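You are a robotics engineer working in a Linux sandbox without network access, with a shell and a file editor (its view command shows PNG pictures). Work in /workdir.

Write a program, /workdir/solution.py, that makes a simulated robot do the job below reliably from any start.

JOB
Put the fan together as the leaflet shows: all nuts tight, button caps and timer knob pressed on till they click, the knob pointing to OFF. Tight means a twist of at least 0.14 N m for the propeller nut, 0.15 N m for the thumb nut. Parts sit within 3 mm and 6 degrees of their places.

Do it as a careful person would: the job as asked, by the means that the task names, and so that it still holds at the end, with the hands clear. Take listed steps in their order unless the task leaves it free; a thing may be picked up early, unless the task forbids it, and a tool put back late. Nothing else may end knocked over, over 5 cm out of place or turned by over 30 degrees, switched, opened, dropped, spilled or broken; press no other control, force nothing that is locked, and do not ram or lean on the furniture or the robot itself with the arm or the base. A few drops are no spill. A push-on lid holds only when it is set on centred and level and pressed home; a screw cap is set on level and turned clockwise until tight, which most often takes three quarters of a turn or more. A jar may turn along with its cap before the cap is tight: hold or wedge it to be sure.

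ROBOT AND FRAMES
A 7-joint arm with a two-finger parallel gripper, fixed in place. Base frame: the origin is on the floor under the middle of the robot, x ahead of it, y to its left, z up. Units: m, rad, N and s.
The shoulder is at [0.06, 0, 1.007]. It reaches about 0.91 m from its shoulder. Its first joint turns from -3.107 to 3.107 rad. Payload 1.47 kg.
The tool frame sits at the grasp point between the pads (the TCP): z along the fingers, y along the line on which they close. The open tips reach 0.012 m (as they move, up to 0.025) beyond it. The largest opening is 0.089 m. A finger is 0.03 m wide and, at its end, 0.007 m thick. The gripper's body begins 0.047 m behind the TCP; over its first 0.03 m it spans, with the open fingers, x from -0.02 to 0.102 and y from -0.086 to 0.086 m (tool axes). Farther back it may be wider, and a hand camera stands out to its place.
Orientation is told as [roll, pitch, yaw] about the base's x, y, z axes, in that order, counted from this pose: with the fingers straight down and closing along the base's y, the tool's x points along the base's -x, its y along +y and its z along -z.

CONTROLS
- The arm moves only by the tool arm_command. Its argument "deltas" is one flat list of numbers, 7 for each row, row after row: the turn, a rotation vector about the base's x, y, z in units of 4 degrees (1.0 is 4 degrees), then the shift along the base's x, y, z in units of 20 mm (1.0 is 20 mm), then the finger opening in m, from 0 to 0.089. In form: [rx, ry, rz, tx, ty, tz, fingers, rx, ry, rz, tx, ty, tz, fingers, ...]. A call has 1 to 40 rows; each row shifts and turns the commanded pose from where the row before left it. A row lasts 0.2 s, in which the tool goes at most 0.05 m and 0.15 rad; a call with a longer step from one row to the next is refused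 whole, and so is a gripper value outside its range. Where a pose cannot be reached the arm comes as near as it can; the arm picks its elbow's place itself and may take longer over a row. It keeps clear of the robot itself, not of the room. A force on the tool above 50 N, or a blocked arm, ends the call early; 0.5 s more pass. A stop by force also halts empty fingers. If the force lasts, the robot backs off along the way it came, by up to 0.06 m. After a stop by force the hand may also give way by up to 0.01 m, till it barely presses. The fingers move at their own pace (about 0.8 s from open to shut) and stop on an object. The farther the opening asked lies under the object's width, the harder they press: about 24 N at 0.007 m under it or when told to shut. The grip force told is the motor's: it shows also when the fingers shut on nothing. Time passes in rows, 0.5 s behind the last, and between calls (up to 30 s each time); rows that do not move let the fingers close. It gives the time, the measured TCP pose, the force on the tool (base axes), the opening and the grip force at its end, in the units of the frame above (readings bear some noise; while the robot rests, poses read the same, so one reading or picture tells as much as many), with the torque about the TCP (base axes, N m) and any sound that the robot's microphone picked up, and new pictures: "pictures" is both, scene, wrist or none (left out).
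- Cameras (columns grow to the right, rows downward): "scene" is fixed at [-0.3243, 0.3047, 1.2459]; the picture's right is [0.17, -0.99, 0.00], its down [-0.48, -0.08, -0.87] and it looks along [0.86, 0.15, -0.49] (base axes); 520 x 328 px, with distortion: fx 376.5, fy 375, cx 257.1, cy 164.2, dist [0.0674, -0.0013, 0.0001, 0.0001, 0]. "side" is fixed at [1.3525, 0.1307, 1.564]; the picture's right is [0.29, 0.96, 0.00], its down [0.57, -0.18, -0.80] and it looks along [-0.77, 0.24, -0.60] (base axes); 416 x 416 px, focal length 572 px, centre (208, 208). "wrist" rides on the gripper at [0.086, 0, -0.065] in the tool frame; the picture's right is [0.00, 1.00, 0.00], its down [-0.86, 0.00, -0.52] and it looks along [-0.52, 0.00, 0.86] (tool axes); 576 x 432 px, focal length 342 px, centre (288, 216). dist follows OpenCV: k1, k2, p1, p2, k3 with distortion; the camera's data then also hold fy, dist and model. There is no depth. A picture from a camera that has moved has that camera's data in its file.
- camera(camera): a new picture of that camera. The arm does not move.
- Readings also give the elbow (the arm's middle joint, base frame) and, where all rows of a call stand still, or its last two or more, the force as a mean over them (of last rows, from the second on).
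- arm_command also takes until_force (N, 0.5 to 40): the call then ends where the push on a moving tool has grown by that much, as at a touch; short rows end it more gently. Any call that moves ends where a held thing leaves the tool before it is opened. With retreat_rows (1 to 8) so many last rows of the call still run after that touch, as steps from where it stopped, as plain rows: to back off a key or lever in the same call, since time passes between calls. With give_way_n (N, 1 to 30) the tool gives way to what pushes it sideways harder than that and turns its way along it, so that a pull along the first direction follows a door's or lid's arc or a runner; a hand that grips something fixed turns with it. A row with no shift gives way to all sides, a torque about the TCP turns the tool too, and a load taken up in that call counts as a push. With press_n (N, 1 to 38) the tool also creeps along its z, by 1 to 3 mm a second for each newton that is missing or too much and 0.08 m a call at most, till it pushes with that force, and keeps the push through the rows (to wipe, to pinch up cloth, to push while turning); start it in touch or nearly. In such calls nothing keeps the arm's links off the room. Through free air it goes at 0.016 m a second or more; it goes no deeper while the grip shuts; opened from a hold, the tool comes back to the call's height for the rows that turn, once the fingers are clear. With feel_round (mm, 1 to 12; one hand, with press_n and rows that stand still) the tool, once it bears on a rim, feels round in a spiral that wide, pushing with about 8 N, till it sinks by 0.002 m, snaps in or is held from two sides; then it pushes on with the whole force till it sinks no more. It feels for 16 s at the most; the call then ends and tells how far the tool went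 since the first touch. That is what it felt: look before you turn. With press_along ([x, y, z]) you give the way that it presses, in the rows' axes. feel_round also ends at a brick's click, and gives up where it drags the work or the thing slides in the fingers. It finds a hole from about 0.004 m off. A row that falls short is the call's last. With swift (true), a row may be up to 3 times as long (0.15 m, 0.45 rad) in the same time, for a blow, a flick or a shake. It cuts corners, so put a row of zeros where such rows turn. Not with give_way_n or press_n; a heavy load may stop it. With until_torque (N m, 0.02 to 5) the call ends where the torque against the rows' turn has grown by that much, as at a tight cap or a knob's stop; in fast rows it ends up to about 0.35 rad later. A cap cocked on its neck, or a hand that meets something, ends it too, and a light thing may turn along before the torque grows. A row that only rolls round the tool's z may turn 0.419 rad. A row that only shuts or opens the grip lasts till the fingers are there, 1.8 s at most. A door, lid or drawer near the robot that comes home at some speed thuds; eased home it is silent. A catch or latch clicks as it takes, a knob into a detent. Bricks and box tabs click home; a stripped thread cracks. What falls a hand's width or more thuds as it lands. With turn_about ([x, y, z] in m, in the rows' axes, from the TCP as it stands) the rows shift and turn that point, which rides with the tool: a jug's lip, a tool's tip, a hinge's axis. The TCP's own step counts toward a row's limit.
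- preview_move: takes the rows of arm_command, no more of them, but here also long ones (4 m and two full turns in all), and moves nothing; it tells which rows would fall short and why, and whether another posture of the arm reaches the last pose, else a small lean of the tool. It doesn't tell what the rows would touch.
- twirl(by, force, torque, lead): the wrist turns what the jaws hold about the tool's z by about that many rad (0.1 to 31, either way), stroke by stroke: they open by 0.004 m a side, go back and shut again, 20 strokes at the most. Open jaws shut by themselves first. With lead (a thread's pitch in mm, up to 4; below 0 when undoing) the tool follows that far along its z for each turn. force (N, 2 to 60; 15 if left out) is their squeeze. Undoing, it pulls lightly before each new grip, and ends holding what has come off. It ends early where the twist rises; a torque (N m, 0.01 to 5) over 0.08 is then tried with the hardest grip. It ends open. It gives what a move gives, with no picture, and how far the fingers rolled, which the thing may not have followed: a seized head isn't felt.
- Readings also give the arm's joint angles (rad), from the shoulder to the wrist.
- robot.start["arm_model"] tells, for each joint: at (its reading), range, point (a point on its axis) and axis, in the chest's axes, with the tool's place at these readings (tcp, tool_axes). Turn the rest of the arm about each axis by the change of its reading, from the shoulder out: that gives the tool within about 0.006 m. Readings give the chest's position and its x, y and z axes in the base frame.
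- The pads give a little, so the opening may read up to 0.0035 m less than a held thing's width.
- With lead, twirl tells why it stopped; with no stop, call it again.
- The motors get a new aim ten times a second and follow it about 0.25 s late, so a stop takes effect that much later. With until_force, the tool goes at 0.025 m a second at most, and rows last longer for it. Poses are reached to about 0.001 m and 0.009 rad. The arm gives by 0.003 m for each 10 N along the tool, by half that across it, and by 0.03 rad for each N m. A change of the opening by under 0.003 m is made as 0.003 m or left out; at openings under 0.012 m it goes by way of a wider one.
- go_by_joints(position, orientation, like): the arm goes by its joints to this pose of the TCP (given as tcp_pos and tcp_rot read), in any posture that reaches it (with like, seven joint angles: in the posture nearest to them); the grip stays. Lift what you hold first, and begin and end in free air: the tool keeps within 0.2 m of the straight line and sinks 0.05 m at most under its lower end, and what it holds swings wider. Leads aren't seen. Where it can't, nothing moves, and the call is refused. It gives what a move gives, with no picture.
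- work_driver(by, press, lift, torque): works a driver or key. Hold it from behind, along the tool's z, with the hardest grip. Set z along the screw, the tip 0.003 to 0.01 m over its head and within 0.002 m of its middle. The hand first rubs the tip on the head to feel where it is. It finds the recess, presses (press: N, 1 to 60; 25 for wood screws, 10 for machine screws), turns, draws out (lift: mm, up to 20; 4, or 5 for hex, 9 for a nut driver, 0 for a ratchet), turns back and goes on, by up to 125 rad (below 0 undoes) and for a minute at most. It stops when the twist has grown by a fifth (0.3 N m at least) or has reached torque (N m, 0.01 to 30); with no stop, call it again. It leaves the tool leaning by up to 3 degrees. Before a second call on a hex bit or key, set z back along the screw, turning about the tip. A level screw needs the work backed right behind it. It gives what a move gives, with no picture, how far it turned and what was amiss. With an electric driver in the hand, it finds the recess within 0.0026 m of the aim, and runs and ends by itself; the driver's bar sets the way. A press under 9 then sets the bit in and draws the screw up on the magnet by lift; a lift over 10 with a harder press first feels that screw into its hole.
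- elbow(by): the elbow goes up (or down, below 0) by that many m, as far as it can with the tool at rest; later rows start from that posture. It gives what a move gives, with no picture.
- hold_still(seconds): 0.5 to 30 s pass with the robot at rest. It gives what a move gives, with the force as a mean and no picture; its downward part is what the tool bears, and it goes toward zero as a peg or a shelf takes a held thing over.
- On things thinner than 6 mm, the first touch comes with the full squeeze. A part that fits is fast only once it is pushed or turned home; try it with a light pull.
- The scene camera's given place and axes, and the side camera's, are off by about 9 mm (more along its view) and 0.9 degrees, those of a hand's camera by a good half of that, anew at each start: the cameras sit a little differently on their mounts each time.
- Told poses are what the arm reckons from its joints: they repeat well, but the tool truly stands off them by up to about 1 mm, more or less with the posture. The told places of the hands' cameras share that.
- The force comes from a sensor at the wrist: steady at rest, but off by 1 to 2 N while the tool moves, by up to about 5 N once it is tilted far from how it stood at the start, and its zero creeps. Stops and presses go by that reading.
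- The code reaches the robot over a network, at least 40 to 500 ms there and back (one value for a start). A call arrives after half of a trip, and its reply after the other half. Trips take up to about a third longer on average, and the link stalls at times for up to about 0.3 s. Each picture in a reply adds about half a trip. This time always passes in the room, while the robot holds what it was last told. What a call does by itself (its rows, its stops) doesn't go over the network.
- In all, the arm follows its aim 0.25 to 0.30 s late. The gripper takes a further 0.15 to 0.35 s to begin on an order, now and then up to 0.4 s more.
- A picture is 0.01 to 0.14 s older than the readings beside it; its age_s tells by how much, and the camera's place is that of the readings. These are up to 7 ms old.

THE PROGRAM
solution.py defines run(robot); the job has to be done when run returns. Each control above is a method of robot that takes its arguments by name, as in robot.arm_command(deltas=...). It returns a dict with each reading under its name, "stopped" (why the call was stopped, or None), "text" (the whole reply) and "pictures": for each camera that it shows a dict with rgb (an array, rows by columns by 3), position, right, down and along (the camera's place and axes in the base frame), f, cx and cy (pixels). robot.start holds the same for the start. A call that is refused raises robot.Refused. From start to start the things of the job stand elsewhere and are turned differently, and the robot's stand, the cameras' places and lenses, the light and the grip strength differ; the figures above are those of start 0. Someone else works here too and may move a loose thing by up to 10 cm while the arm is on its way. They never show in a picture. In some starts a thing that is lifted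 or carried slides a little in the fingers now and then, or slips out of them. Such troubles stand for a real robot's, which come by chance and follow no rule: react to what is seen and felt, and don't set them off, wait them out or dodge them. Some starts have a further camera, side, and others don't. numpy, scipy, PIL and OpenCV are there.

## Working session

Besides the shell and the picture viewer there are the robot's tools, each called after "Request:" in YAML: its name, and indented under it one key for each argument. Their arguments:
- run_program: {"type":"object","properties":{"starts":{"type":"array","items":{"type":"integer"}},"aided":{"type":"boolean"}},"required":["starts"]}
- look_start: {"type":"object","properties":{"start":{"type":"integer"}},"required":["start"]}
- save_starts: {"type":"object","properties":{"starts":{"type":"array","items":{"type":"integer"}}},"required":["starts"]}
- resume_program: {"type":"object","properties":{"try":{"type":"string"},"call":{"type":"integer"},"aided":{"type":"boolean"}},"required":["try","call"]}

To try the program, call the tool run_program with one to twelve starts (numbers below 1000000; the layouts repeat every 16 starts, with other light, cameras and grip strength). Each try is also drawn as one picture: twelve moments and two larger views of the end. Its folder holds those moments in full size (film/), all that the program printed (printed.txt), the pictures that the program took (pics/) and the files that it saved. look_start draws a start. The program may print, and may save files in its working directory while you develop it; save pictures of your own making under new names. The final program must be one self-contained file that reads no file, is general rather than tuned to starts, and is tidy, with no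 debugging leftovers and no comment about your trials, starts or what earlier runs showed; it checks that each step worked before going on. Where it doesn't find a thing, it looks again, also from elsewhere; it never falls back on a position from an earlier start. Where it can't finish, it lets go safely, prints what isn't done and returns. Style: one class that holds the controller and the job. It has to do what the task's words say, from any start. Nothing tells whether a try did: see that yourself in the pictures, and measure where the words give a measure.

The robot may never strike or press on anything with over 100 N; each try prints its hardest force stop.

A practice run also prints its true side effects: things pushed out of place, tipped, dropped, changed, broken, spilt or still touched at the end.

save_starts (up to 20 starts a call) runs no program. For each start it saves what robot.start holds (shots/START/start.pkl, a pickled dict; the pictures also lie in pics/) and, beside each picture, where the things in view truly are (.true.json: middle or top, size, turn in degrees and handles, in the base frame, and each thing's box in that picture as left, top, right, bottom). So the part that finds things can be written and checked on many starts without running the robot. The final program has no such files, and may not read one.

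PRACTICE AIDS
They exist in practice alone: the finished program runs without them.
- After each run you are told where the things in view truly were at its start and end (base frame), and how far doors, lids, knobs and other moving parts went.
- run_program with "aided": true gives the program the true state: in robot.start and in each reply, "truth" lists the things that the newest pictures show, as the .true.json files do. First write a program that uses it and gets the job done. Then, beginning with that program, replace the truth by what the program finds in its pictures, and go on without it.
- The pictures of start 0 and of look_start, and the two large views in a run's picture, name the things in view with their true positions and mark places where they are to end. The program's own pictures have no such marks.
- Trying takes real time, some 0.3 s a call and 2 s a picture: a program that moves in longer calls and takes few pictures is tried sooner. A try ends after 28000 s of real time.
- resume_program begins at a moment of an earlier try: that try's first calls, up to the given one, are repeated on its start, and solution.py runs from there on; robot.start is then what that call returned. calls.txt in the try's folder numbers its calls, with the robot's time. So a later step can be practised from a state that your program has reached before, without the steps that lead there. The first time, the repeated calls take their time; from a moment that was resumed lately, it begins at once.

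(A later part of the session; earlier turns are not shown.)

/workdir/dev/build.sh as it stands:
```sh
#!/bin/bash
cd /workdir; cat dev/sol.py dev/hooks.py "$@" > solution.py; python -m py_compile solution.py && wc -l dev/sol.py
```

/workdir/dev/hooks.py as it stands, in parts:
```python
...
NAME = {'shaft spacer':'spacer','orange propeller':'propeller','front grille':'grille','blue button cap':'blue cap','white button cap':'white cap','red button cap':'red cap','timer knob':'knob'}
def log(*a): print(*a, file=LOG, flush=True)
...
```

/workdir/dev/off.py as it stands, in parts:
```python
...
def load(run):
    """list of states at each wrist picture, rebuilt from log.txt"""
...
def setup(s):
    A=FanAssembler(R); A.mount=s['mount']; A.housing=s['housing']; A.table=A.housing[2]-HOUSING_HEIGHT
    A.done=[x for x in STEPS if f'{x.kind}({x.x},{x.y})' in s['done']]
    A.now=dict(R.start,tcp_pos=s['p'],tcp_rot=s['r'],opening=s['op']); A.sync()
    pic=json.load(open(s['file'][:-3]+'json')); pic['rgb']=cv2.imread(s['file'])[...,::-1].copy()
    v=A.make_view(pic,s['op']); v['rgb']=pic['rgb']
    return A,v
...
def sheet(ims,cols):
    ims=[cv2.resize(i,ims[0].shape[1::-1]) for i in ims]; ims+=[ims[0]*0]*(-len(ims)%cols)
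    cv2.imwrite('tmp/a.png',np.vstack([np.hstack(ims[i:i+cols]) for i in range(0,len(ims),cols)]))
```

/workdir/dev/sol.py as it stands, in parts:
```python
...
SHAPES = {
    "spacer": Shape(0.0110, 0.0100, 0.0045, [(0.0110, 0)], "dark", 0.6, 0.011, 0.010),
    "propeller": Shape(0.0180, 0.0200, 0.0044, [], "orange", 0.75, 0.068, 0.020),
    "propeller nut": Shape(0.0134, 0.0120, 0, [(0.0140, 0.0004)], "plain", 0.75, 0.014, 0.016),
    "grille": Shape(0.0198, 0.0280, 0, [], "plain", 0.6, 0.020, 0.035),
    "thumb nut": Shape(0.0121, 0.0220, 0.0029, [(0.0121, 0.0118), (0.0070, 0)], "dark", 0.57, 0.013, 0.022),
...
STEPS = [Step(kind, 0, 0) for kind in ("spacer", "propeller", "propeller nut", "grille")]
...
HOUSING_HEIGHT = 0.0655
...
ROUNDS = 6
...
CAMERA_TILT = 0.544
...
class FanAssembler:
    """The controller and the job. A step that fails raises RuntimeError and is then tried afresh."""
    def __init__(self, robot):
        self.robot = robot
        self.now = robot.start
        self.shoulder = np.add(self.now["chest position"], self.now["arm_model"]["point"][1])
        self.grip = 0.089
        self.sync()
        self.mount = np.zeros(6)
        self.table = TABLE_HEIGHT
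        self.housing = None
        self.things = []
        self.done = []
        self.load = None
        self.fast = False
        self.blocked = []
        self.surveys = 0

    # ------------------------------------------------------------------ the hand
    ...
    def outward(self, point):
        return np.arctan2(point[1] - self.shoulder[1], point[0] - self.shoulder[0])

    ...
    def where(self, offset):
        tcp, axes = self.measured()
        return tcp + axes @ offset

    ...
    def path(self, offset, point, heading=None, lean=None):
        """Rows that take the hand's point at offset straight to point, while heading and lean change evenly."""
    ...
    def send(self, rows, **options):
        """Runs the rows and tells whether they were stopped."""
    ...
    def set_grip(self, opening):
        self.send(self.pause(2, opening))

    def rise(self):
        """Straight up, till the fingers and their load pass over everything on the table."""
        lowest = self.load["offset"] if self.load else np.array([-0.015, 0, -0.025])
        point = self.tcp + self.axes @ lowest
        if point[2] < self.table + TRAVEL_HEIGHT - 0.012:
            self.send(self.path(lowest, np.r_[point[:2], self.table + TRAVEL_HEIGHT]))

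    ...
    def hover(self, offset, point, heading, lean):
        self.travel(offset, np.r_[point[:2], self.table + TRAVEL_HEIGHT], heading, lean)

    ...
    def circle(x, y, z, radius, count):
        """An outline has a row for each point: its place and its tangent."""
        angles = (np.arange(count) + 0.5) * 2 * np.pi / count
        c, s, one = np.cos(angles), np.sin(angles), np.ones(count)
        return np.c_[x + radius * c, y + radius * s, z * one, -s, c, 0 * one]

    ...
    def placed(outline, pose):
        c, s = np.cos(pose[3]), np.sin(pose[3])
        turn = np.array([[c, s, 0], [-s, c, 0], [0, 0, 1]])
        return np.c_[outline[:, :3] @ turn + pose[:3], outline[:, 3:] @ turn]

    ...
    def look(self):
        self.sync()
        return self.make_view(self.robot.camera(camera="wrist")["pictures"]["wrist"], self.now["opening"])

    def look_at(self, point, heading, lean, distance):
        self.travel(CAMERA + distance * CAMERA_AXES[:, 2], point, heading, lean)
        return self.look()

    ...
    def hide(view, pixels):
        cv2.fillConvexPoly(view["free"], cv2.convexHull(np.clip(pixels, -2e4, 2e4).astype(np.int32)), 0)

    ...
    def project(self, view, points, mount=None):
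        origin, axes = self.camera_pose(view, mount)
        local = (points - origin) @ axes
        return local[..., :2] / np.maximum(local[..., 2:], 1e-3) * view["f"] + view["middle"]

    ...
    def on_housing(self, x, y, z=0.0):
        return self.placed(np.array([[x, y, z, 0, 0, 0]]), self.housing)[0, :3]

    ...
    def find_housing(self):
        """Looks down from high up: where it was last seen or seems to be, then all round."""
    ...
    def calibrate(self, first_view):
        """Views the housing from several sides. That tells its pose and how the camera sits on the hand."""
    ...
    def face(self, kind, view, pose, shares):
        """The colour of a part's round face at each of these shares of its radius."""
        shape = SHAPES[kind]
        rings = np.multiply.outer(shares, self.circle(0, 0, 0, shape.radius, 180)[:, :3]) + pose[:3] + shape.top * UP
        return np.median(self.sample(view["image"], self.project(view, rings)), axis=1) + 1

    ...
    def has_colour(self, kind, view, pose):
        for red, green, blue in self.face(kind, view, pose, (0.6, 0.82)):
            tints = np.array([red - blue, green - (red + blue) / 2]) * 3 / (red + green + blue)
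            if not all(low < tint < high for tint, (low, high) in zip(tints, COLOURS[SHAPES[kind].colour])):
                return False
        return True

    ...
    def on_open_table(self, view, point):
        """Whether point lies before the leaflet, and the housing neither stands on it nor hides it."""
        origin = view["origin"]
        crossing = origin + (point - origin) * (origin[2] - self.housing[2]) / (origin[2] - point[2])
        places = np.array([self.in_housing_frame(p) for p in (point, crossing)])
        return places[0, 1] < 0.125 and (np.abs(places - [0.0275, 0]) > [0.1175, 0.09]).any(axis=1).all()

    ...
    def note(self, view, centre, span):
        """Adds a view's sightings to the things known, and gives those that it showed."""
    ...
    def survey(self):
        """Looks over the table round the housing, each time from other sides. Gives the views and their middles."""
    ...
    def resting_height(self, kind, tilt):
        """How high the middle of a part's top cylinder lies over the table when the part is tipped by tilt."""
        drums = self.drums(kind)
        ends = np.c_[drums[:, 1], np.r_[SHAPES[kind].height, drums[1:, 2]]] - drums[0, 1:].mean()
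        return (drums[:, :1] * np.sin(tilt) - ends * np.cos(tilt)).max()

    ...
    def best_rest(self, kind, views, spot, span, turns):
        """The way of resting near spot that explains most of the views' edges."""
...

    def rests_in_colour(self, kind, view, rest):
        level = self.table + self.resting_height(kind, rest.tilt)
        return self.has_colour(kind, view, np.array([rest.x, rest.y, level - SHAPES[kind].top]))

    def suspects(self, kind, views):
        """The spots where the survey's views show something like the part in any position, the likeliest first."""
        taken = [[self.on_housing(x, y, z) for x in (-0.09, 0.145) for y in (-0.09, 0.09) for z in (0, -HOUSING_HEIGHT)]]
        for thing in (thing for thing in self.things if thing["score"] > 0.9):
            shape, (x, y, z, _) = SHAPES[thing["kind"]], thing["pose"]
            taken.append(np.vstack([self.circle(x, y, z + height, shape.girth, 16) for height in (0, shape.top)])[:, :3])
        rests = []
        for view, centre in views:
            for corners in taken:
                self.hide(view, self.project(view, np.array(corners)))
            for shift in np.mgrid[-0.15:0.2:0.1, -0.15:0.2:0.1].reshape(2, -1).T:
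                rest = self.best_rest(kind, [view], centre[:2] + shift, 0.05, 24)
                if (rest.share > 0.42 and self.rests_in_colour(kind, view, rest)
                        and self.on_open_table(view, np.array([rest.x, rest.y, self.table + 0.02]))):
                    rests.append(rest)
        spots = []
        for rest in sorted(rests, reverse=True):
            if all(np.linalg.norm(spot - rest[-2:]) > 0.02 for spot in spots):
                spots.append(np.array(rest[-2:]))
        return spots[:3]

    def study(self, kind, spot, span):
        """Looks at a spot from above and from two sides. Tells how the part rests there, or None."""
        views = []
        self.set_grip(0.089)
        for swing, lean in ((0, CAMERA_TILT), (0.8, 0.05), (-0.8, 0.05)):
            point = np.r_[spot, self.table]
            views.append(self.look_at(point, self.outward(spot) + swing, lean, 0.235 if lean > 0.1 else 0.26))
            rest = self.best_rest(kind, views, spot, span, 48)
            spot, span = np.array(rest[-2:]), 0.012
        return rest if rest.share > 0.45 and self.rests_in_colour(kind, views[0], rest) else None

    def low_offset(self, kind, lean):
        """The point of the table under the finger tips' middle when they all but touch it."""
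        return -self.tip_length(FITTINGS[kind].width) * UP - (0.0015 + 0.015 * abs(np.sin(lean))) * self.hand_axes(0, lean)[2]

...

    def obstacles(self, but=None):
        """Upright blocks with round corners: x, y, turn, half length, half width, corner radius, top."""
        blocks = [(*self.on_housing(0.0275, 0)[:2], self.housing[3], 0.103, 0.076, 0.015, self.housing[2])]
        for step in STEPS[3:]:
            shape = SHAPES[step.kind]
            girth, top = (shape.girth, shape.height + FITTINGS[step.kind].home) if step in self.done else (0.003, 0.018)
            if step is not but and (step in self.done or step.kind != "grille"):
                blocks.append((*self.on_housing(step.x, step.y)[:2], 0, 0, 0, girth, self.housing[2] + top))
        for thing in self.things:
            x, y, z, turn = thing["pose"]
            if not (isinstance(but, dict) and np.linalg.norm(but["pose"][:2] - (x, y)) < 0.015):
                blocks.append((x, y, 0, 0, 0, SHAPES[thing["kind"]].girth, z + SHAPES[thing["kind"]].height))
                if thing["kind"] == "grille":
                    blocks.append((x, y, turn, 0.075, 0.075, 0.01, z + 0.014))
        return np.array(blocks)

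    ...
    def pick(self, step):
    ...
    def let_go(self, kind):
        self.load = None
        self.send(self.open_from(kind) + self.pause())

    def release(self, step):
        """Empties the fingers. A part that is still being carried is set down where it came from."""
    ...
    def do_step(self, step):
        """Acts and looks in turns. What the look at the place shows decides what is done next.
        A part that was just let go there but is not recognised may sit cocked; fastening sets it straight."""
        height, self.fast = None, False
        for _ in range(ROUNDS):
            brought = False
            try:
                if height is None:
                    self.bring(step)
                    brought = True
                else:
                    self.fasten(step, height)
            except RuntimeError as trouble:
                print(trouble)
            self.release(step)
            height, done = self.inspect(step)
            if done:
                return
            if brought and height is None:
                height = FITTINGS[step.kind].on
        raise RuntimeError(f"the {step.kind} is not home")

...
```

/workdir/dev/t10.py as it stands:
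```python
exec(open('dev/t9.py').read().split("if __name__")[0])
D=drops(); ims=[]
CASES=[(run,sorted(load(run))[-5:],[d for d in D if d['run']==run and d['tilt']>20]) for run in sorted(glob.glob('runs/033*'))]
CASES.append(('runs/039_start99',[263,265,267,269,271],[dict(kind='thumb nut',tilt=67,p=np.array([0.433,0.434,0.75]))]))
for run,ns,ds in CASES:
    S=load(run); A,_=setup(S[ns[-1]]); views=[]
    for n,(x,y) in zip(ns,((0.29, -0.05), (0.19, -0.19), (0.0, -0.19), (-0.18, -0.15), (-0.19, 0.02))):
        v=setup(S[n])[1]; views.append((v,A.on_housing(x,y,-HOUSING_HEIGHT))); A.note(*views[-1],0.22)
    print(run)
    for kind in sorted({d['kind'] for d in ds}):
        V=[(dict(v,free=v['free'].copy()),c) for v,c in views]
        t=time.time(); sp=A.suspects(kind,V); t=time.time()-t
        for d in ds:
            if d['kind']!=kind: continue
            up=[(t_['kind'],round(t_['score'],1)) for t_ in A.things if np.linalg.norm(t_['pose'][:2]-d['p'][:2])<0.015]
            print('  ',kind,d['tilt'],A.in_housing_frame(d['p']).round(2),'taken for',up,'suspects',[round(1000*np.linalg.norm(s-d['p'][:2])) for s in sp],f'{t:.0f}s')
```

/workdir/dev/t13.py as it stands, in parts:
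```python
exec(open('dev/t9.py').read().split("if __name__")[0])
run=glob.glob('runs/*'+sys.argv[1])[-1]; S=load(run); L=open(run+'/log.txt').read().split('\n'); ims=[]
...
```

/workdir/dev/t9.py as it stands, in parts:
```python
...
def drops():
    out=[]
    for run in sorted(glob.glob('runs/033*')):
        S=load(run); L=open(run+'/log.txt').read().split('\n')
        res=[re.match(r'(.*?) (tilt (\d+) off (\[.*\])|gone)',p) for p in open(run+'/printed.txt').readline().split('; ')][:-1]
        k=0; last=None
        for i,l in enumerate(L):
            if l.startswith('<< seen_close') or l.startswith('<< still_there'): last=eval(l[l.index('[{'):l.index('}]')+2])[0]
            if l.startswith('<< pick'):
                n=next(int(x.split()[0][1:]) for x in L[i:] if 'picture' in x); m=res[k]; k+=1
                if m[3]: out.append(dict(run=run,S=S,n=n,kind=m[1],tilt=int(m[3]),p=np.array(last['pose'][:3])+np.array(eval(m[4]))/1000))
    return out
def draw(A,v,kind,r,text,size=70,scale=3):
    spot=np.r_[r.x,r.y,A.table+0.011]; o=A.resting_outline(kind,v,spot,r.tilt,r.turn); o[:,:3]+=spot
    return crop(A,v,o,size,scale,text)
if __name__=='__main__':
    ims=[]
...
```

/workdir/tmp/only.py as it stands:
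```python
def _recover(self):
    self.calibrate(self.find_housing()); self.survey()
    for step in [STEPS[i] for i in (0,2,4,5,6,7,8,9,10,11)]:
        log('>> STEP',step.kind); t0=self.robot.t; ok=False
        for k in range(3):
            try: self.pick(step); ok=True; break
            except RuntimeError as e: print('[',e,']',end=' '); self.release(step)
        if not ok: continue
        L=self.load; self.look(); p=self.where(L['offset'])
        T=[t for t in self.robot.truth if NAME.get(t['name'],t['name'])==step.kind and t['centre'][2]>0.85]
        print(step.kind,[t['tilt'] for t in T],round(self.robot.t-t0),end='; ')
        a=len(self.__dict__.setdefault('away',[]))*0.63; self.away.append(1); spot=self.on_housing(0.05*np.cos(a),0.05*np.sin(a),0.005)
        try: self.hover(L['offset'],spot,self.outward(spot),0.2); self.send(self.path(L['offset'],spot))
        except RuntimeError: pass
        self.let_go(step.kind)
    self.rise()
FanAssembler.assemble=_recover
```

```bash
cd /workdir && cat > dev/t14.py <<'E'
exec(open('dev/t9.py').read().split("if __name__")[0])
run=glob.glob('runs/*'+sys.argv[1])[-1]; S=load(run); L=open(run+'/log.txt').read().split('\n'); ims=[]
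def survey_at(ln):
    ns=[int(l.split()[0][1:]) for l in L[:ln] if 'picture' in l][-5:]
    A,_=setup(S[ns[-1]]); views=[]
    for n,(x,y) in zip(ns,((0.29, -0.05), (0.19, -0.19), (0.0, -0.19), (-0.18, -0.15), (-0.19, 0.02))):
        v=setup(S[n])[1]; views.append((v,A.on_housing(x,y,-HOUSING_HEIGHT))); A.note(*views[-1],0.22)
    return A,views
if __name__=='__main__':
    kind=sys.argv[2]
    for ln in map(int,sys.argv[3:]):
        A,views=survey_at(ln); sp=A.suspects(kind,views); print(np.round(sp,3).tolist())
        for v,c in views:
            im=v['rgb'][...,::-1].copy(); im[v['free']==0,0]//=2
            for i,s in enumerate(sp):
                p=A.project(v,np.r_[s,A.table+0.011]); cv2.circle(im,tuple(p.astype(int)),22,(0,0,255),1); cv2.putText(im,str(i),tuple(p.astype(int)+16),0,0.5,(0,0,255),1)
            ims.append(im)
    sheet(ims,3)
E
python dev/t14.py 044_start27 "thumb nut" 342
```

```text
[[0.15, 0.448], [0.182, 0.471], [0.145, 0.579]]
```

View /workdir/tmp/a.png

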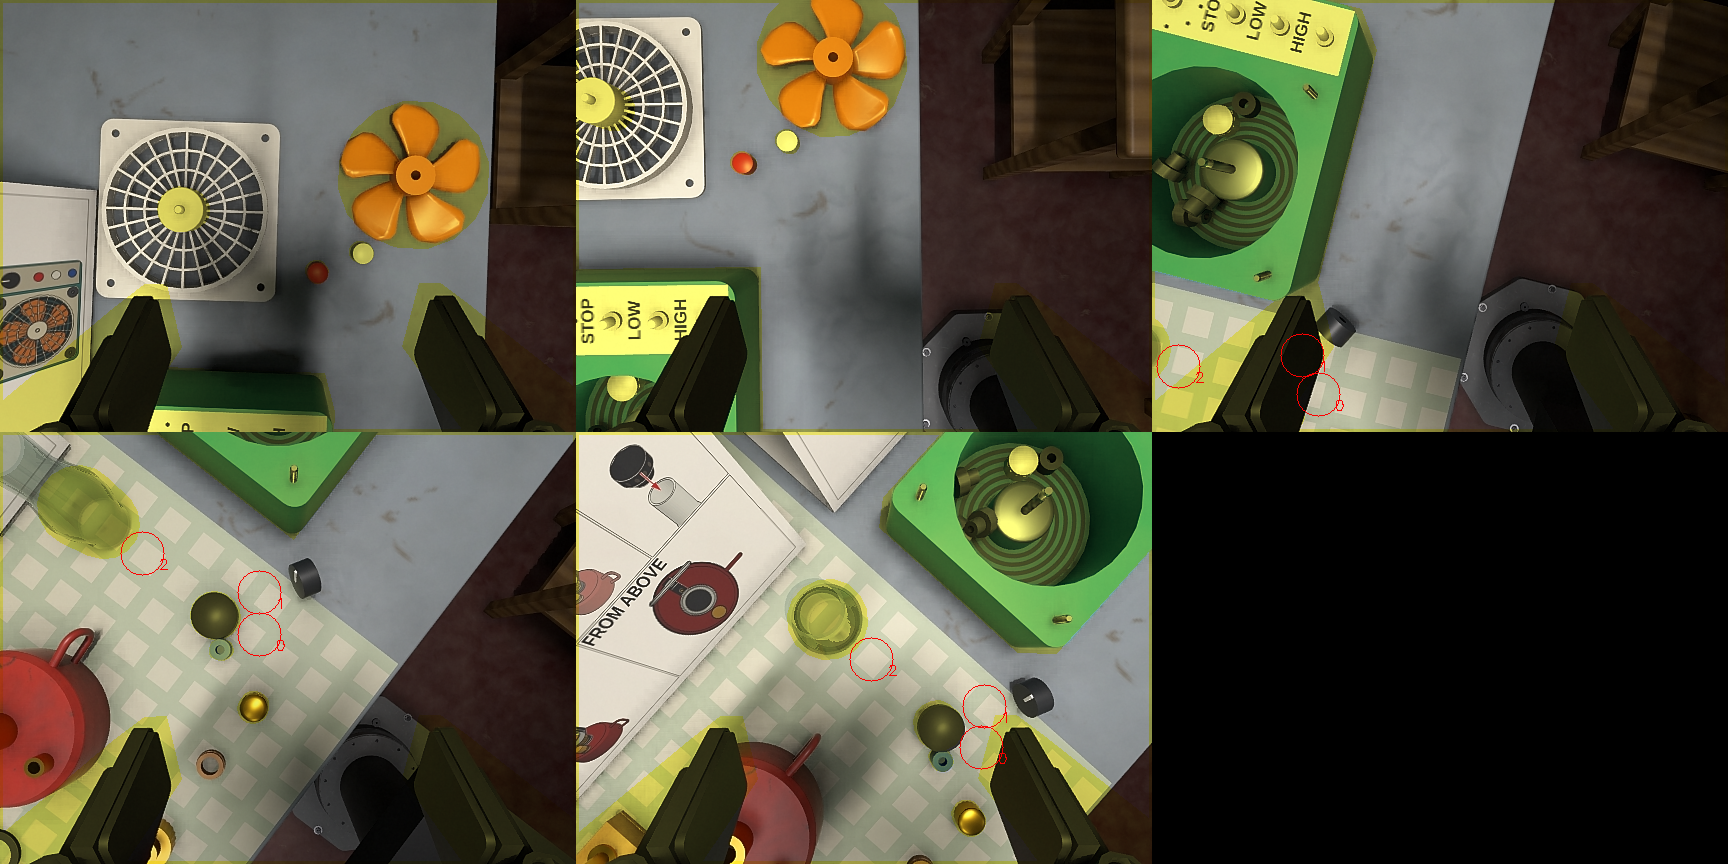

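```bash
cd /workdir && cp dev/sol.py dev/sol_044.py && python - <<'E'
import re
s=open('dev/sol.py').read()
a=s.index('    def rests_in_colour'); b=s.index('    def low_offset')
s=s[:a]+'''    def rests_in_colour(self, kind, view, rest):
        pose = np.array([rest.x, rest.y, self.table + self.resting_height(kind, rest.tilt) - SHAPES[kind].top])
        too_light = SHAPES[kind].colour == "dark" and self.face(kind, view, pose, (0.6,)).mean() > 110
        return self.has_colour(kind, view, pose) and not too_light

    def suspects(self, kind, views):
        """The spots where the survey's views show something like the part in any position, the likeliest first."""
        taken, rests = [], []
        for x, y, turn, *halves, radius, top in self.obstacles(kinds=[step.kind for step in STEPS[len(self.done):]]):
            rim = self.circle(0, 0, 0, radius, 16)
            rim[:, :2] += np.sign(rim[:, :2]) * halves
            taken.append(np.vstack([self.placed(rim, (x, y, z, turn))[:, :3] for z in (self.table, top)]))
        for view, centre in views:
            for corners in taken:
                self.hide(view, self.project(view, corners))
            for shift in np.mgrid[-0.15:0.2:0.1, -0.15:0.2:0.1].reshape(2, -1).T:
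                rest = self.best_rest(kind, [view], centre[:2] + shift, 0.05, 24)
                if (rest.share > 0.42 and self.rests_in_colour(kind, view, rest)
                        and self.on_open_table(view, np.array([rest.x, rest.y, self.table + 0.02]))):
                    rests.append(rest)
        spots = []
        for rest in sorted(rests, reverse=True):
            if len(spots) < 3 and all(np.linalg.norm(spot - rest[-2:]) > 0.012 for spot in spots + self.searched):
                spots.append(np.array(rest[-2:]))
        self.searched += spots
        return spots

    def study(self, kind, spot, span):
        """Looks at a spot from above and from two sides. Tells how the part rests there, or None."""
        self.set_grip(0.089)
        views = [self.look_at(np.r_[spot, self.table], self.outward(spot) + swing, lean, distance)
                 for swing, lean, distance in ((0, CAMERA_TILT, 0.235), (0.8, 0.05, 0.26), (-0.8, 0.05, 0.26))]
        rest = self.best_rest(kind, views, spot, span, 48)
        return rest if rest.share > 0.45 and sum(self.rests_in_colour(kind, view, rest) for view in views) > 1 else None

'''+s[b:]
s=s.replace('''    def obstacles(self, but=None):''','''    def obstacles(self, but=None, kinds=SHAPES):''')
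s=s.replace('''        for thing in self.things:
            x, y, z, turn = thing["pose"]
            if not (isinstance''','''        for thing in (thing for thing in self.things if thing["kind"] in kinds):
            x, y, z, turn = thing["pose"]
            if not (isinstance''')
s=s.replace('''        self.blocked = []
        self.surveys''','''        self.blocked = []
        self.searched = []
        self.surveys''')
s=s.replace('''        height, self.fast = None, False
        for _ in range(ROUNDS)''','''        height, self.fast, self.searched = None, False, []
        for _ in range(ROUNDS)''')
open('dev/sol.py','w').write(s)
E
cat > dev/t13.py <<'E'
exec(open('dev/t9.py').read().split("if __name__")[0])
run=glob.glob('runs/*'+sys.argv[1])[-1]; S=load(run); L=open(run+'/log.txt').read().split('\n'); ims=[]
lines=list(map(int,sys.argv[2:])) or [i+1 for i,l in enumerate(L) if l.startswith('<< study')]
for ln in lines:
    ns=[int(l.split()[0][1:]) for l in L[:ln] if 'picture' in l][-3:]
    head=[l for l in L[:ln] if l.startswith('>> stand_up') or l.startswith('<< turn_up')]
    kind=eval([l for l in head if 'stand_up' in l][-1][12:].split(' t ')[0])[0]
    spot=np.array(eval(head[-1][12:].split(' t ')[0])[1] if 'stand_up' in head[-1] else eval(head[-1][11:])); span=0.015 if 'stand_up' in head[-1] else 0.045
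    V=[]
    for n in ns: A,v=setup(S[n]); V.append(v)
    r=A.best_rest(kind,V,spot,span,48); c=[int(A.rests_in_colour(kind,v,r)) for v in V]
    print(ln,kind,np.round(r,3),c,L[ln-1][-60:])
    for v in V: ims.append(draw(A,v,kind,r,f'{ln} {kind[:5]} t{np.degrees(r.tilt):.0f} s{r.share:.2f} {c}',110,2))
sheet(ims[:36],6)
E
python dev/t13.py 044_start27 116 137 199 210 258 282 293 403 454 493 $(grep -n "<< study" runs/044_start27/log.txt | awk -F: '$1>1030{print $1}'); python dev/t10.py
```

```text
116 thumb nut [15.869  0.578  1.17   5.367  0.475  0.449] [1, 1, 1] .4754, 0.4487] TRUTH [0.471, 0.453] z 0.731 yaw -2.0 tilt 67
137 thumb nut [20.58   0.662  0.     0.     0.475  0.412] [0, 1, 1]  0.4747, 0.412] TRUTH [0.475, 0.411] z 0.74 yaw 148.0 tilt 0
199 thumb nut [-19.967   0.186   0.      0.      0.144   0.458] [0, 0, 1]  study  None TRUTH [0.115, 0.427] z 0.735 yaw -104.0 tilt 90
210 thumb nut [-20.512   0.195   1.17    4.712   0.065   0.616] [0, 0, 0]  study  None TRUTH [0.115, 0.427] z 0.735 yaw -104.0 tilt 90
258 thumb nut [21.735  0.625  1.571  6.021  0.121  0.426] [1, 1, 1] 207, 0.4262] TRUTH [0.115, 0.427] z 0.735 yaw -104.0 tilt 90
282 thumb nut [26.351  0.715  0.     0.     0.237  0.375] [0, 1, 1] << study  None TRUTH [0.237, 0.374] z 0.74 yaw 78.0 tilt 0
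293 thumb nut [-19.748   0.218   1.17    4.712   0.027   0.457] [0, 0, 1] << study  None TRUTH [0.237, 0.374] z 0.74 yaw 78.0 tilt 0
403 thumb nut [-17.711   0.239   1.17    4.712   0.065   0.457] [0, 0, 1]  study  None TRUTH [0.285, 0.596] z 0.739 yaw -177.0 tilt 90
454 thumb nut [-16.644   0.249   1.17    4.712  -0.013   0.454] [0, 0, 1]  study  None TRUTH [0.285, 0.596] z 0.739 yaw -177.0 tilt 90
493 blue cap [22.753  0.729  3.142  0.     0.119  0.468] [0, 1, 1] << study  None TRUTH [0.118, 0.468] z 0.74 yaw 24.0 tilt 180
1056 knob [5.847 0.48  1.17  4.712 0.631 0.548] [1, 1, 1] 6124, 0.561] TRUTH [0.217, 0.446] z 0.734 yaw -115.0 tilt 81
1090 knob [23.87   0.68   1.571  0.785  0.673  0.656] [1, 1, 1] 6604, 0.666] TRUTH [0.217, 0.446] z 0.734 yaw -115.0 tilt 81
1125 knob [23.286  0.679  1.571  0.785  0.673  0.656] [1, 1, 1] 6734, 0.656] TRUTH [0.217, 0.446] z 0.734 yaw -115.0 tilt 81
runs/033_start16
   blue cap 90 [ 0.36 -0.03] taken for [] suspects [] 23s
   propeller nut 180 [ 0.19 -0.13] taken for [('thumb nut', np.float64(0.6)), ('propeller nut', np.float64(0.8))] suspects [330, 561, 451] 26s
runs/033_start18
   blue cap 180 [ 0.06 -0.15] taken for [('blue cap', np.float64(2.0))] suspects [] 20s
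   propeller nut 180 [-0.17 -0.14] taken for [('propeller nut', np.float64(2.5))] suspects [91, 121, 298] 20s
runs/033_start19
   knob 90 [ 0.25 -0.16] taken for [] suspects [1, 152, 379] 21s
   red cap 180 [ 0.12 -0.23] taken for [('red cap', np.float64(1.0))] suspects [] 18s
   thumb nut 90 [-0.22 -0.1 ] taken for [] suspects [7] 20s
runs/033_start21
   blue cap 180 [-0.07 -0.17] taken for [('blue cap', np.float64(1.0))] suspects [] 19s
   thumb nut 180 [-0.21 -0.12] taken for [('thumb nut', np.float64(0.6))] suspects [] 21s
   white cap 89 [-0.06  0.1 ] taken for [] suspects [358, 200, 331] 18s
runs/033_start22
   blue cap 180 [-0.12 -0.14] taken for [('blue cap', np.float64(1.9))] suspects [] 18s
   knob 86 [0.25 0.06] taken for [] suspects [558, 436, 439] 20s
   red cap 180 [-0.04 -0.16] taken for [('red cap', np.float64(1.0))] suspects [] 17s
   thumb nut 180 [-0.02 -0.12] taken for [('thumb nut', np.float64(0.7))] suspects [163, 101, 95] 22s
   thumb nut 90 [ 0.08 -0.11] taken for [] suspects [78, 7, 196] 22s
   thumb nut 180 [-0.02 -0.12] taken for [('thumb nut', np.float64(0.7))] suspects [163, 102, 95] 22s
runs/033_start27
   blue cap 180 [-0.22 -0.1 ] taken for [('blue cap', np.float64(1.9))] suspects [] 20s
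   knob 81 [-0.12 -0.12] taken for [("lamp's smoke cap", np.float32(0.7))] suspects [2, 290, 210] 25s
   thumb nut 67 [ 0.14 -0.11] taken for [] suspects [5, 351, 346] 23s
   thumb nut 90 [-0.22 -0.14] taken for [] suspects [362, 7, 252] 23s
   thumb nut 90 [-0.22 -0.14] taken for [] suspects [362, 7, 252] 23s
runs/039_start99
   thumb nut 67 [ 0.15 -0.13] taken for [] suspects [5, 261, 324] 30s
```

```bash
cd /workdir && cat > tmp/rec.py <<'E'
def _recover(self):
    self.calibrate(self.find_housing()); self.survey()
    for step in [STEPS[i] for i in WHICH]:
        log('>> STEP',step.kind); t0=self.robot.t; ok=False; self.searched=[]
        for k in range(2):
            try: self.pick(step); ok=True; break
            except RuntimeError as e: print('[',e,']',end=' '); self.release(step)
        if not ok: continue
        L=self.load; self.look(); p=self.where(L['offset'])
        T=[t for t in self.robot.truth if NAME.get(t['name'],t['name'])==step.kind and t['centre'][2]>0.85]
        print(step.kind,[t['tilt'] for t in T],round(self.robot.t-t0),end='; ')
        a=len(self.__dict__.setdefault('away',[]))*0.63; self.away.append(1); spot=self.on_housing(0.05*np.cos(a),0.05*np.sin(a),0.005)
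        try: self.hover(L['offset'],spot,self.outward(spot),0.2); self.send(self.path(L['offset'],spot))
        except RuntimeError: pass
        self.let_go(step.kind)
    self.rise()
FanAssembler.assemble=_recover
E
(cat tmp/rec.py; echo "WHICH=(8,11)") > tmp/only.py; dev/build.sh tmp/only.py
```

```text
1215 dev/sol.py
```

Request:
resume_program:
  try: "033_start27"
  call: 163
  aided: true

```text
start 27: the program ran to its end; ended at 680 s after 146 calls; force stops 0; side effects: none; picture: runs/045_start27/film.png
truly, at the start (base frame, m): shaft spacer middle [0.193, 0.37, 0.745], turned -50.0 degrees; orange propeller middle [0.672, 0.401, 0.75], turned -86.0 degrees; front grille middle [0.63, 0.611, 0.757], turned 0.0 degrees; propeller nut middle [0.491, 0.386, 0.748], turned 84.0 degrees; thumb nut middle [0.428, 0.423, 0.751], turned 105.0 degrees; thumb nut middle [0.369, 0.401, 0.751], turned -115.0 degrees; thumb nut middle [0.139, 0.332, 0.751], turned 176.0 degrees; thumb nut middle [0.137, 0.558, 0.751], turned 63.0 degrees; red button cap middle [0.531, 0.491, 0.747], turned 150.0 degrees; white button cap middle [0.496, 0.446, 0.747], turned -107.0 degrees; blue button cap middle [0.207, 0.433, 0.747], turned -43.0 degrees; timer knob middle [0.273, 0.438, 0.749], turned -95.0 degrees
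truly, at the end (base frame, m): shaft spacer middle [0.118, 0.369, 0.745], turned -42.0 degrees; orange propeller middle [0.672, 0.401, 0.75], turned -86.0 degrees; front grille middle [0.63, 0.611, 0.757], turned 0.0 degrees; propeller nut middle [0.581, 0.381, 0.748], turned 83.0 degrees; thumb nut middle [0.471, 0.453, 0.75], turned -2.0 degrees; thumb nut middle [0.465, 0.399, 0.751], turned -107.0 degrees; thumb nut middle [0.147, 0.067, 0.057], turned 50.0 degrees; thumb nut middle [0.115, 0.427, 0.752], turned -104.0 degrees; red button cap middle [0.576, 0.486, 0.747], turned 161.0 degrees; white button cap middle [0.596, 0.445, 0.747], turned -115.0 degrees; blue button cap middle [0.394, 0.574, 0.753], turned -56.0 degrees; timer knob middle [0.364, 0.607, 0.761], turned -130.0 degrees; fan housing middle [0.361, 0.566, 0.781], turned 0.0 degrees; leaflet middle [0.435, 0.794, 0.873], turned 0.0 degrees; glass chimney middle [0.145, 0.63, 0.802], turned 0.0 degrees; smoke cap middle [0.144, 0.496, 0.754], turned -7.0 degrees
blue cap [0] 173; knob [0] 122; done 0 sim 679.5 real 535
```

```bash
cd /workdir && grep -n "study\|stand_up\|turn_up\|suspects\|STEP\|!!\|STOP" runs/045_start27/log.txt | cut -c1-200; (cat tmp/rec.py; echo "WHICH=(4,5,6,7,8,10)") > tmp/only.py; dev/build.sh tmp/only.py
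```

```text
32:>> STEP blue cap
36:>> stand_up ['blue cap', [0.1174, 0.468]] t 376.9
45:<< study  [24.3507, 0.7476, 3.1416, 0.0, 0.1184, 0.468] TRUTH [0.118, 0.468] z 0.74 yaw 24.0 tilt 180
46:>> turn_up ['blue cap', [24.3507, 0.7476, 3.1416, 0.0, 0.1184, 0.468]] t 390.4
60:<< turn_up  [0.2327, 0.4176] 
69:<< study  [12.9567, 0.6204, 1.5708, 2.4871, 0.2377, 0.4126] TRUTH [0.237, 0.412] z 0.738 yaw 55.0 tilt 90
70:>> turn_up ['blue cap', [12.9567, 0.6204, 1.5708, 2.4871, 0.2377, 0.4126]] t 439.1
81:<< turn_up  [0.2324, 0.3776] 
90:<< study  [14.5216, 0.6517, 1.5708, 6.0214, 0.2324, 0.3776] TRUTH [0.233, 0.377] z 0.738 yaw -105.0 tilt 90
91:>> turn_up ['blue cap', [14.5216, 0.6517, 1.5708, 6.0214, 0.2324, 0.3776]] t 484.2
102:<< turn_up  [0.2324, 0.3776] 
111:<< study  [24.1739, 0.8163, 0.0, 0.0, 0.2374, 0.3756] TRUTH [0.237, 0.375] z 0.74 yaw -22.0 tilt 0
112:<< stand_up  True 
132:>> STEP knob
147:<< suspects  [[0.2167, 0.4472], [0.3884, 0.2438], [0.1414, 0.495]] 
148:>> stand_up ['knob', [0.2167, 0.4472]] t 572.6
157:<< study  [8.67, 0.5053, 1.17, 2.4871, 0.2157, 0.4472] TRUTH [0.217, 0.446] z 0.734 yaw -115.0 tilt 81
158:>> turn_up ['knob', [8.67, 0.5053, 1.17, 2.4871, 0.2157, 0.4472]] t 612.8
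169:<< turn_up  [0.2727, 0.4173] 
178:<< study  [36.9934, 0.7768, 0.0, 0.0, 0.2847, 0.4113] TRUTH [0.284, 0.41] z 0.74 yaw -107.0 tilt 0
179:<< stand_up  True 
1215 dev/sol.py
```

Request:
resume_program:
  try: "033_start22"
  call: 169
  aided: true

```text
start 22: the program ran to its end; ended at 1609 s after 513 calls; force stops 0; side effects: fan dial on the floor; picture: runs/046_start22/film.png
truly, at the start (base frame, m): shaft spacer middle [0.137, 0.401, 0.745], turned 101.0 degrees; orange propeller middle [0.572, 0.403, 0.75], turned 165.0 degrees; front grille middle [0.5, 0.613, 0.757], turned 0.0 degrees; propeller nut middle [0.274, 0.368, 0.748], turned 6.0 degrees; thumb nut middle [0.298, 0.424, 0.751], turned 11.0 degrees; thumb nut middle [0.172, 0.444, 0.751], turned -7.0 degrees; thumb nut middle [0.448, 0.492, 0.751], turned -12.0 degrees; thumb nut middle [0.242, 0.416, 0.751], turned 114.0 degrees; red button cap middle [0.321, 0.349, 0.747], turned 169.0 degrees; white button cap middle [0.11, 0.545, 0.747], turned 156.0 degrees; blue button cap middle [0.086, 0.49, 0.747], turned -91.0 degrees; timer knob middle [0.383, 0.346, 0.749], turned 111.0 degrees; glass chimney middle [0.045, 0.63, 0.802], turned 0.0 degrees; smoke cap middle [0.04, 0.49, 0.754], turned 0.0 degrees; lamp tank middle [-0.106, 0.56, 0.773], turned 0.0 degrees; filler cap middle [-0.005, 0.41, 0.748], turned 0.0 degrees
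truly, at the end (base frame, m): shaft spacer middle [0.132, 0.402, 0.745], turned 113.0 degrees; orange propeller middle [0.572, 0.403, 0.75], turned 165.0 degrees; front grille middle [0.5, 0.613, 0.757], turned 0.0 degrees; propeller nut middle [0.193, 0.359, 0.748], turned 8.0 degrees; thumb nut middle [0.317, 0.455, 0.752], turned 168.0 degrees; thumb nut middle [0.252, 0.625, 0.756], turned 97.0 degrees; thumb nut middle [0.293, 0.582, 0.755], turned -32.0 degrees; thumb nut middle [0.258, 0.603, 0.754], turned 116.0 degrees; red button cap middle [0.203, 0.61, 0.753], turned -53.0 degrees; white button cap middle [0.102, 0.547, 0.747], turned 163.0 degrees; blue button cap middle [0.227, 0.625, 0.753], turned 154.0 degrees; timer knob middle [0.487, 0.625, 0.017], turned 110.0 degrees; fan housing middle [0.263, 0.565, 0.781], turned 0.0 degrees; glass chimney middle [0.045, 0.63, 0.802], turned 0.0 degrees; smoke cap middle [0.04, 0.49, 0.754], turned 0.0 degrees; leaflet middle [0.335, 0.794, 0.873], turned 0.0 degrees
thumb nut [0] 17; thumb nut [0] 170; thumb nut [1] 118; [ the thumb nut was not found ] [ the thumb nut was not found ] it found no way there; nothing moved
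it found no way there; nothing moved
blue cap [0] 180; red cap [0] 525; done 0 sim 1608.6 real 1121
```

```bash
cd /workdir && grep -n "study\|stand_up\|turn_up\|suspects\|STEP\|!!\|STOP" runs/046_start22/log.txt | cut -c1-200; grep -n "^>> STEP" runs/033_start22/log.txt | head -3; head -1 runs/033_start22/printed.txt; ls runs/046_start22
```

```text
32:>> STEP thumb nut
51:>> STEP thumb nut
56:>> stand_up ['thumb nut', [0.2161, 0.4394]] t 406.1
65:<< study  [14.812, 0.5462, 3.1416, 0.0, 0.2161, 0.4414] TRUTH [0.215, 0.442] z 0.74 yaw 179.0 tilt 180
66:>> turn_up ['thumb nut', [14.812, 0.5462, 3.1416, 0.0, 0.2161, 0.4414]] t 419.0
80:<< turn_up  [0.2753, 0.3744] 
89:<< study  [31.8971, 0.6942, 3.1416, 0.0, 0.2743, 0.3744] TRUTH [0.274, 0.375] z 0.74 yaw 77.0 tilt 180
90:>> turn_up ['thumb nut', [31.8971, 0.6942, 3.1416, 0.0, 0.2743, 0.3744]] t 467.4
97:  #73 493.6 5 {'until_force': 4} p [0.2911, 0.3615, 0.7672] r [0.003, 0.998, -0.691] F [-0.1, 0.0, 1.1] T 0.05 op 0.0248 23.7 J [2.6, -1.11, -2.03, 2.26, -0.07, 0.71, -1.91] STOP stopped in row 5: 
101:<< turn_up  [0.2753, 0.3744] 
110:<< study  [22.2355, 0.6549, 1.17, 2.618, 0.2813, 0.3634] TRUTH [0.286, 0.361] z 0.731 yaw -112.0 tilt 67
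111:>> turn_up ['thumb nut', [22.2355, 0.6549, 1.17, 2.618, 0.2813, 0.3634]] t 510.5
118:  #89 538.6 5 {'until_force': 4} p [0.2913, 0.3616, 0.7691] r [0.007, 0.998, -0.688] F [0.1, 0.0, 1.0] T 0.04 op 0.0232 27.8 J [0.72, 0.52, -0.14, 2.17, 1.11, 1.23, -2.7] STOP stopped in row 5: th
122:<< turn_up  [0.2753, 0.3744] 
131:<< study  [18.9158, 0.6488, 0.0, 0.0, 0.2793, 0.3714] TRUTH [0.279, 0.372] z 0.74 yaw -107.0 tilt 0
132:<< stand_up  True 
152:>> STEP thumb nut
167:<< suspects  [[0.3723, 0.3995], [0.1593, 0.2065], [0.3163, 0.4495]] 
168:>> stand_up ['thumb nut', [0.3723, 0.3995]] t 598.8
177:<< study  [12.7382, 0.5518, 1.5708, 6.1523, 0.3733, 0.3985] TRUTH [0.367, 0.4] z 0.735 yaw 84.0 tilt 90
178:>> turn_up ['thumb nut', [12.7382, 0.5518, 1.5708, 6.1523, 0.3733, 0.3985]] t 635.5
185:  #136 662.2 5 {'until_force': 4} p [0.3895, 0.399, 0.7702] r [0.002, 1.002, -0.822] F [-0.6, -0.1, 1.3] T -0.04 op 0.0232 27.0 J [-0.44, 1.24, 1.11, 1.94, -0.13, 0.79, -1.79] STOP stopped in row 
189:<< turn_up  [0.3754, 0.414] 
198:<< study  [18.653, 0.6429, 0.0, 0.0, 0.3834, 0.405] TRUTH [0.383, 0.406] z 0.74 yaw 153.0 tilt 0
199:<< stand_up  True 
218:>> STEP thumb nut
233:<< suspects  [[0.3163, 0.4495], [0.1284, 0.4042], [0.2653, 0.3039]] 
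234:>> stand_up ['thumb nut', [0.3163, 0.4495]] t 723.6
243:<< study  None TRUTH [0.317, 0.455] z 0.735 yaw 168.0 tilt 90
244:<< stand_up  False 
245:>> stand_up ['thumb nut', [0.1284, 0.4042]] t 758.3
254:<< study  None TRUTH [0.317, 0.455] z 0.735 yaw 168.0 tilt 90
255:<< stand_up  False 
256:>> stand_up ['thumb nut', [0.2653, 0.3039]] t 772.4
265:<< study  None TRUTH [0.317, 0.455] z 0.735 yaw 168.0 tilt 90
266:<< stand_up  False 
267:!! pick the thumb nut was not found
281:<< suspects  [[0.1703, 0.1985], [0.1213, 0.5735], [0.0764, 0.2592]] 
282:>> stand_up ['thumb nut', [0.1703, 0.1985]] t 805.6
296:<< study  None TRUTH [0.317, 0.455] z 0.735 yaw 168.0 tilt 90
297:<< stand_up  False 
298:>> stand_up ['thumb nut', [0.1213, 0.5735]] t 849.6
307:<< study  None TRUTH [0.257, 0.603] z 0.736 yaw 114.0 tilt 72
308:<< stand_up  False 
309:>> stand_up ['thumb nut', [0.0764, 0.2592]] t 865.8
324:<< study  None TRUTH [0.317, 0.455] z 0.735 yaw 168.0 tilt 90
325:<< stand_up  False 
326:!! pick the thumb nut was not found
327:>> STEP blue cap
331:>> stand_up ['blue cap', [0.1176, 0.4249]] t 896.9
340:<< study  [28.0177, 0.8056, 3.1416, 0.0, 0.1186, 0.4239] TRUTH [0.118, 0.424] z 0.74 yaw 117.0 tilt 180
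341:>> turn_up ['blue cap', [28.0177, 0.8056, 3.1416, 0.0, 0.1186, 0.4239]] t 910.4
356:<< turn_up  [0.2754, 0.4144] 
365:<< study  [11.3323, 0.6048, 1.5708, 2.4871, 0.2794, 0.4094] TRUTH [0.279, 0.411] z 0.738 yaw -127.0 tilt 90
366:>> turn_up ['blue cap', [11.3323, 0.6048, 1.5708, 2.4871, 0.2794, 0.4094]] t 962.2
377:<< turn_up  [0.2753, 0.3744] 
386:<< study  [12.6251, 0.6173, 1.5708, 5.8905, 0.2743, 0.3744] TRUTH [0.275, 0.375] z 0.738 yaw 69.0 tilt 90
387:>> turn_up ['blue cap', [12.6251, 0.6173, 1.5708, 5.8905, 0.2743, 0.3744]] t 1008.6
398:<< turn_up  [0.2753, 0.3744] 
407:<< study  [21.8215, 0.8028, 0.0, 0.0, 0.2823, 0.3674] TRUTH [0.282, 0.368] z 0.74 yaw 157.0 tilt 0
408:<< stand_up  True 
429:>> STEP red cap
434:>> stand_up ['red cap', [0.1999, 0.4087]] t 1080.6
443:<< study  [32.1339, 0.8582, 3.1416, 0.0, 0.2009, 0.4087] TRUTH [0.2, 0.409] z 0.74 yaw 3.0 tilt 180
444:>> turn_up ['red cap', [32.1339, 0.8582, 3.1416, 0.0, 0.2009, 0.4087]] t 1093.4
458:<< turn_up  [0.2554, 0.4145] 
467:<< study  [10.4713, 0.5819, 1.5708, 5.6287, 0.2634, 0.4095] TRUTH [0.262, 0.411] z 0.736 yaw -128.0 tilt 90
468:>> turn_up ['red cap', [10.4713, 0.5819, 1.5708, 5.6287, 0.2634, 0.4095]] t 1147.3
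480:<< turn_up  [0.2554, 0.4145] 
489:<< study  [31.0623, 0.8455, 3.1416, 0.0, 0.2614, 0.4085] TRUTH [0.261, 0.409] z 0.74 yaw 20.0 tilt 180
490:>> turn_up ['red cap', [31.0623, 0.8455, 3.1416, 0.0, 0.2614, 0.4085]] t 1193.6
501:<< turn_up  [0.2554, 0.4145] 
510:<< study  [10.9441, 0.5956, 1.5708, 2.618, 0.2624, 0.4065] TRUTH [0.261, 0.408] z 0.736 yaw -124.0 tilt 90
511:>> turn_up ['red cap', [10.9441, 0.5956, 1.5708, 2.618, 0.2624, 0.4065]] t 1237.7
522:<< turn_up  [0.2753, 0.3744] 
531:<< study  [12.8036, 0.616, 1.5708, 2.7489, 0.2773, 0.3734] TRUTH [0.278, 0.374] z 0.736 yaw 69.0 tilt 90
532:>> turn_up ['red cap', [12.8036, 0.616, 1.5708, 2.7489, 0.2773, 0.3734]] t 1284.3
543:<< turn_up  [0.2753, 0.3744] 
552:<< study  [31.8053, 0.8557, 3.1416, 0.0, 0.2823, 0.3674] TRUTH [0.282, 0.368] z 0.74 yaw -6.0 tilt 180
553:>> turn_up ['red cap', [31.8053, 0.8557, 3.1416, 0.0, 0.2823, 0.3674]] t 1328.7
564:<< turn_up  [0.2753, 0.3744] 
565:<< stand_up  False 
580:<< suspects  [[0.2763, 0.3669]] 
581:>> stand_up ['red cap', [0.2763, 0.3669]] t 1376.8
590:<< study  [11.0915, 0.5989, 1.5708, 2.3562, 0.2763, 0.3669] TRUTH [0.276, 0.368] z 0.738 yaw 49.0 tilt 90
591:>> turn_up ['red cap', [11.0915, 0.5989, 1.5708, 2.3562, 0.2763, 0.3669]] t 1409.2
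602:<< turn_up  [0.2753, 0.3744] 
611:<< study  [9.7407, 0.5691, 1.5708, 2.7489, 0.2743, 0.3754] TRUTH [0.275, 0.376] z 0.738 yaw -110.0 tilt 90
612:>> turn_up ['red cap', [9.7407, 0.5691, 1.5708, 2.7489, 0.2743, 0.3754]] t 1454.8
623:<< turn_up  [0.2753, 0.3744] 
632:<< study  [30.808, 0.8401, 3.1416, 0.0, 0.2803, 0.3684] TRUTH [0.281, 0.369] z 0.74 yaw -43.0 tilt 180
633:>> turn_up ['red cap', [30.808, 0.8401, 3.1416, 0.0, 0.2803, 0.3684]] t 1499.0
644:<< turn_up  [0.2753, 0.3744] 
653:<< study  [10.383, 0.5893, 1.5708, 2.4871, 0.2793, 0.3674] TRUTH [0.278, 0.369] z 0.736 yaw 50.0 tilt 90
654:>> turn_up ['red cap', [10.383, 0.5893, 1.5708, 2.4871, 0.2793, 0.3674]] t 1541.3
665:<< turn_up  [0.2753, 0.3744] 
674:<< study  [22.9582, 0.8251, 0.0, 0.0, 0.2853, 0.3644] TRUTH [0.285, 0.364] z 0.74 yaw 20.0 tilt 0
675:<< stand_up  True 
spacer tilt 0 off [-6, 2, 6]; propeller nut tilt 0 off [-8, 0, 9]; thumb nut tilt 0 off [8, 0, 12]; thumb nut tilt 180 off [42, -1, 12]; thumb nut tilt 90 off [18, 32, 13]; thumb nut tilt 180 off [-37, 27, 12]; blue cap tilt 180 off [32, -65, 8]; white cap tilt 0 off [-8, 2, 8]; red cap tilt 180 off [-122, 62, 8]; knob tilt 86 off [104, 280, -722]; CONFIG 0.1 0.02
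calls.txt
film
film.png
log.txt
pics
printed.txt
solution.py
```

```bash
cd /workdir && python dev/t13.py 046_start22 243 365 386 467 510 531 590 611 653 110 177
```

```text
243 thumb nut [-2.402  0.397  1.571  4.451  0.316  0.448] [1, 0, 1] < study  None TRUTH [0.317, 0.455] z 0.735 yaw 168.0 tilt 90
365 blue cap [11.068  0.593  1.571  5.629  0.28   0.409] [1, 1, 1] 794, 0.4094] TRUTH [0.279, 0.411] z 0.738 yaw -127.0 tilt 90
386 blue cap [12.613  0.617  1.571  5.89   0.274  0.374] [1, 1, 1] .2743, 0.3744] TRUTH [0.275, 0.375] z 0.738 yaw 69.0 tilt 90
467 red cap [10.518  0.583  1.571  5.629  0.263  0.41 ] [1, 1, 1] 634, 0.4095] TRUTH [0.262, 0.411] z 0.736 yaw -128.0 tilt 90
510 red cap [10.839  0.594  1.571  2.618  0.262  0.406] [1, 1, 1] 624, 0.4065] TRUTH [0.261, 0.408] z 0.736 yaw -124.0 tilt 90
531 red cap [12.559  0.612  1.571  2.749  0.277  0.373] [1, 1, 1] .2773, 0.3734] TRUTH [0.278, 0.374] z 0.736 yaw 69.0 tilt 90
590 red cap [11.174  0.6    1.571  2.356  0.276  0.367] [1, 1, 1] .2763, 0.3669] TRUTH [0.276, 0.368] z 0.738 yaw 49.0 tilt 90
611 red cap [9.748 0.569 1.571 2.749 0.274 0.375] [1, 1, 1] 743, 0.3754] TRUTH [0.275, 0.376] z 0.738 yaw -110.0 tilt 90
653 red cap [10.142  0.585  1.571  2.487  0.279  0.367] [1, 1, 1] .2793, 0.3674] TRUTH [0.278, 0.369] z 0.736 yaw 50.0 tilt 90
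110 thumb nut [22.463  0.657  1.17   2.618  0.281  0.363] [1, 1, 1] 813, 0.3634] TRUTH [0.286, 0.361] z 0.731 yaw -112.0 tilt 67
177 thumb nut [12.597  0.55   1.571  6.152  0.373  0.398] [1, 1, 1]  0.3733, 0.3985] TRUTH [0.367, 0.4] z 0.735 yaw 84.0 tilt 90
```

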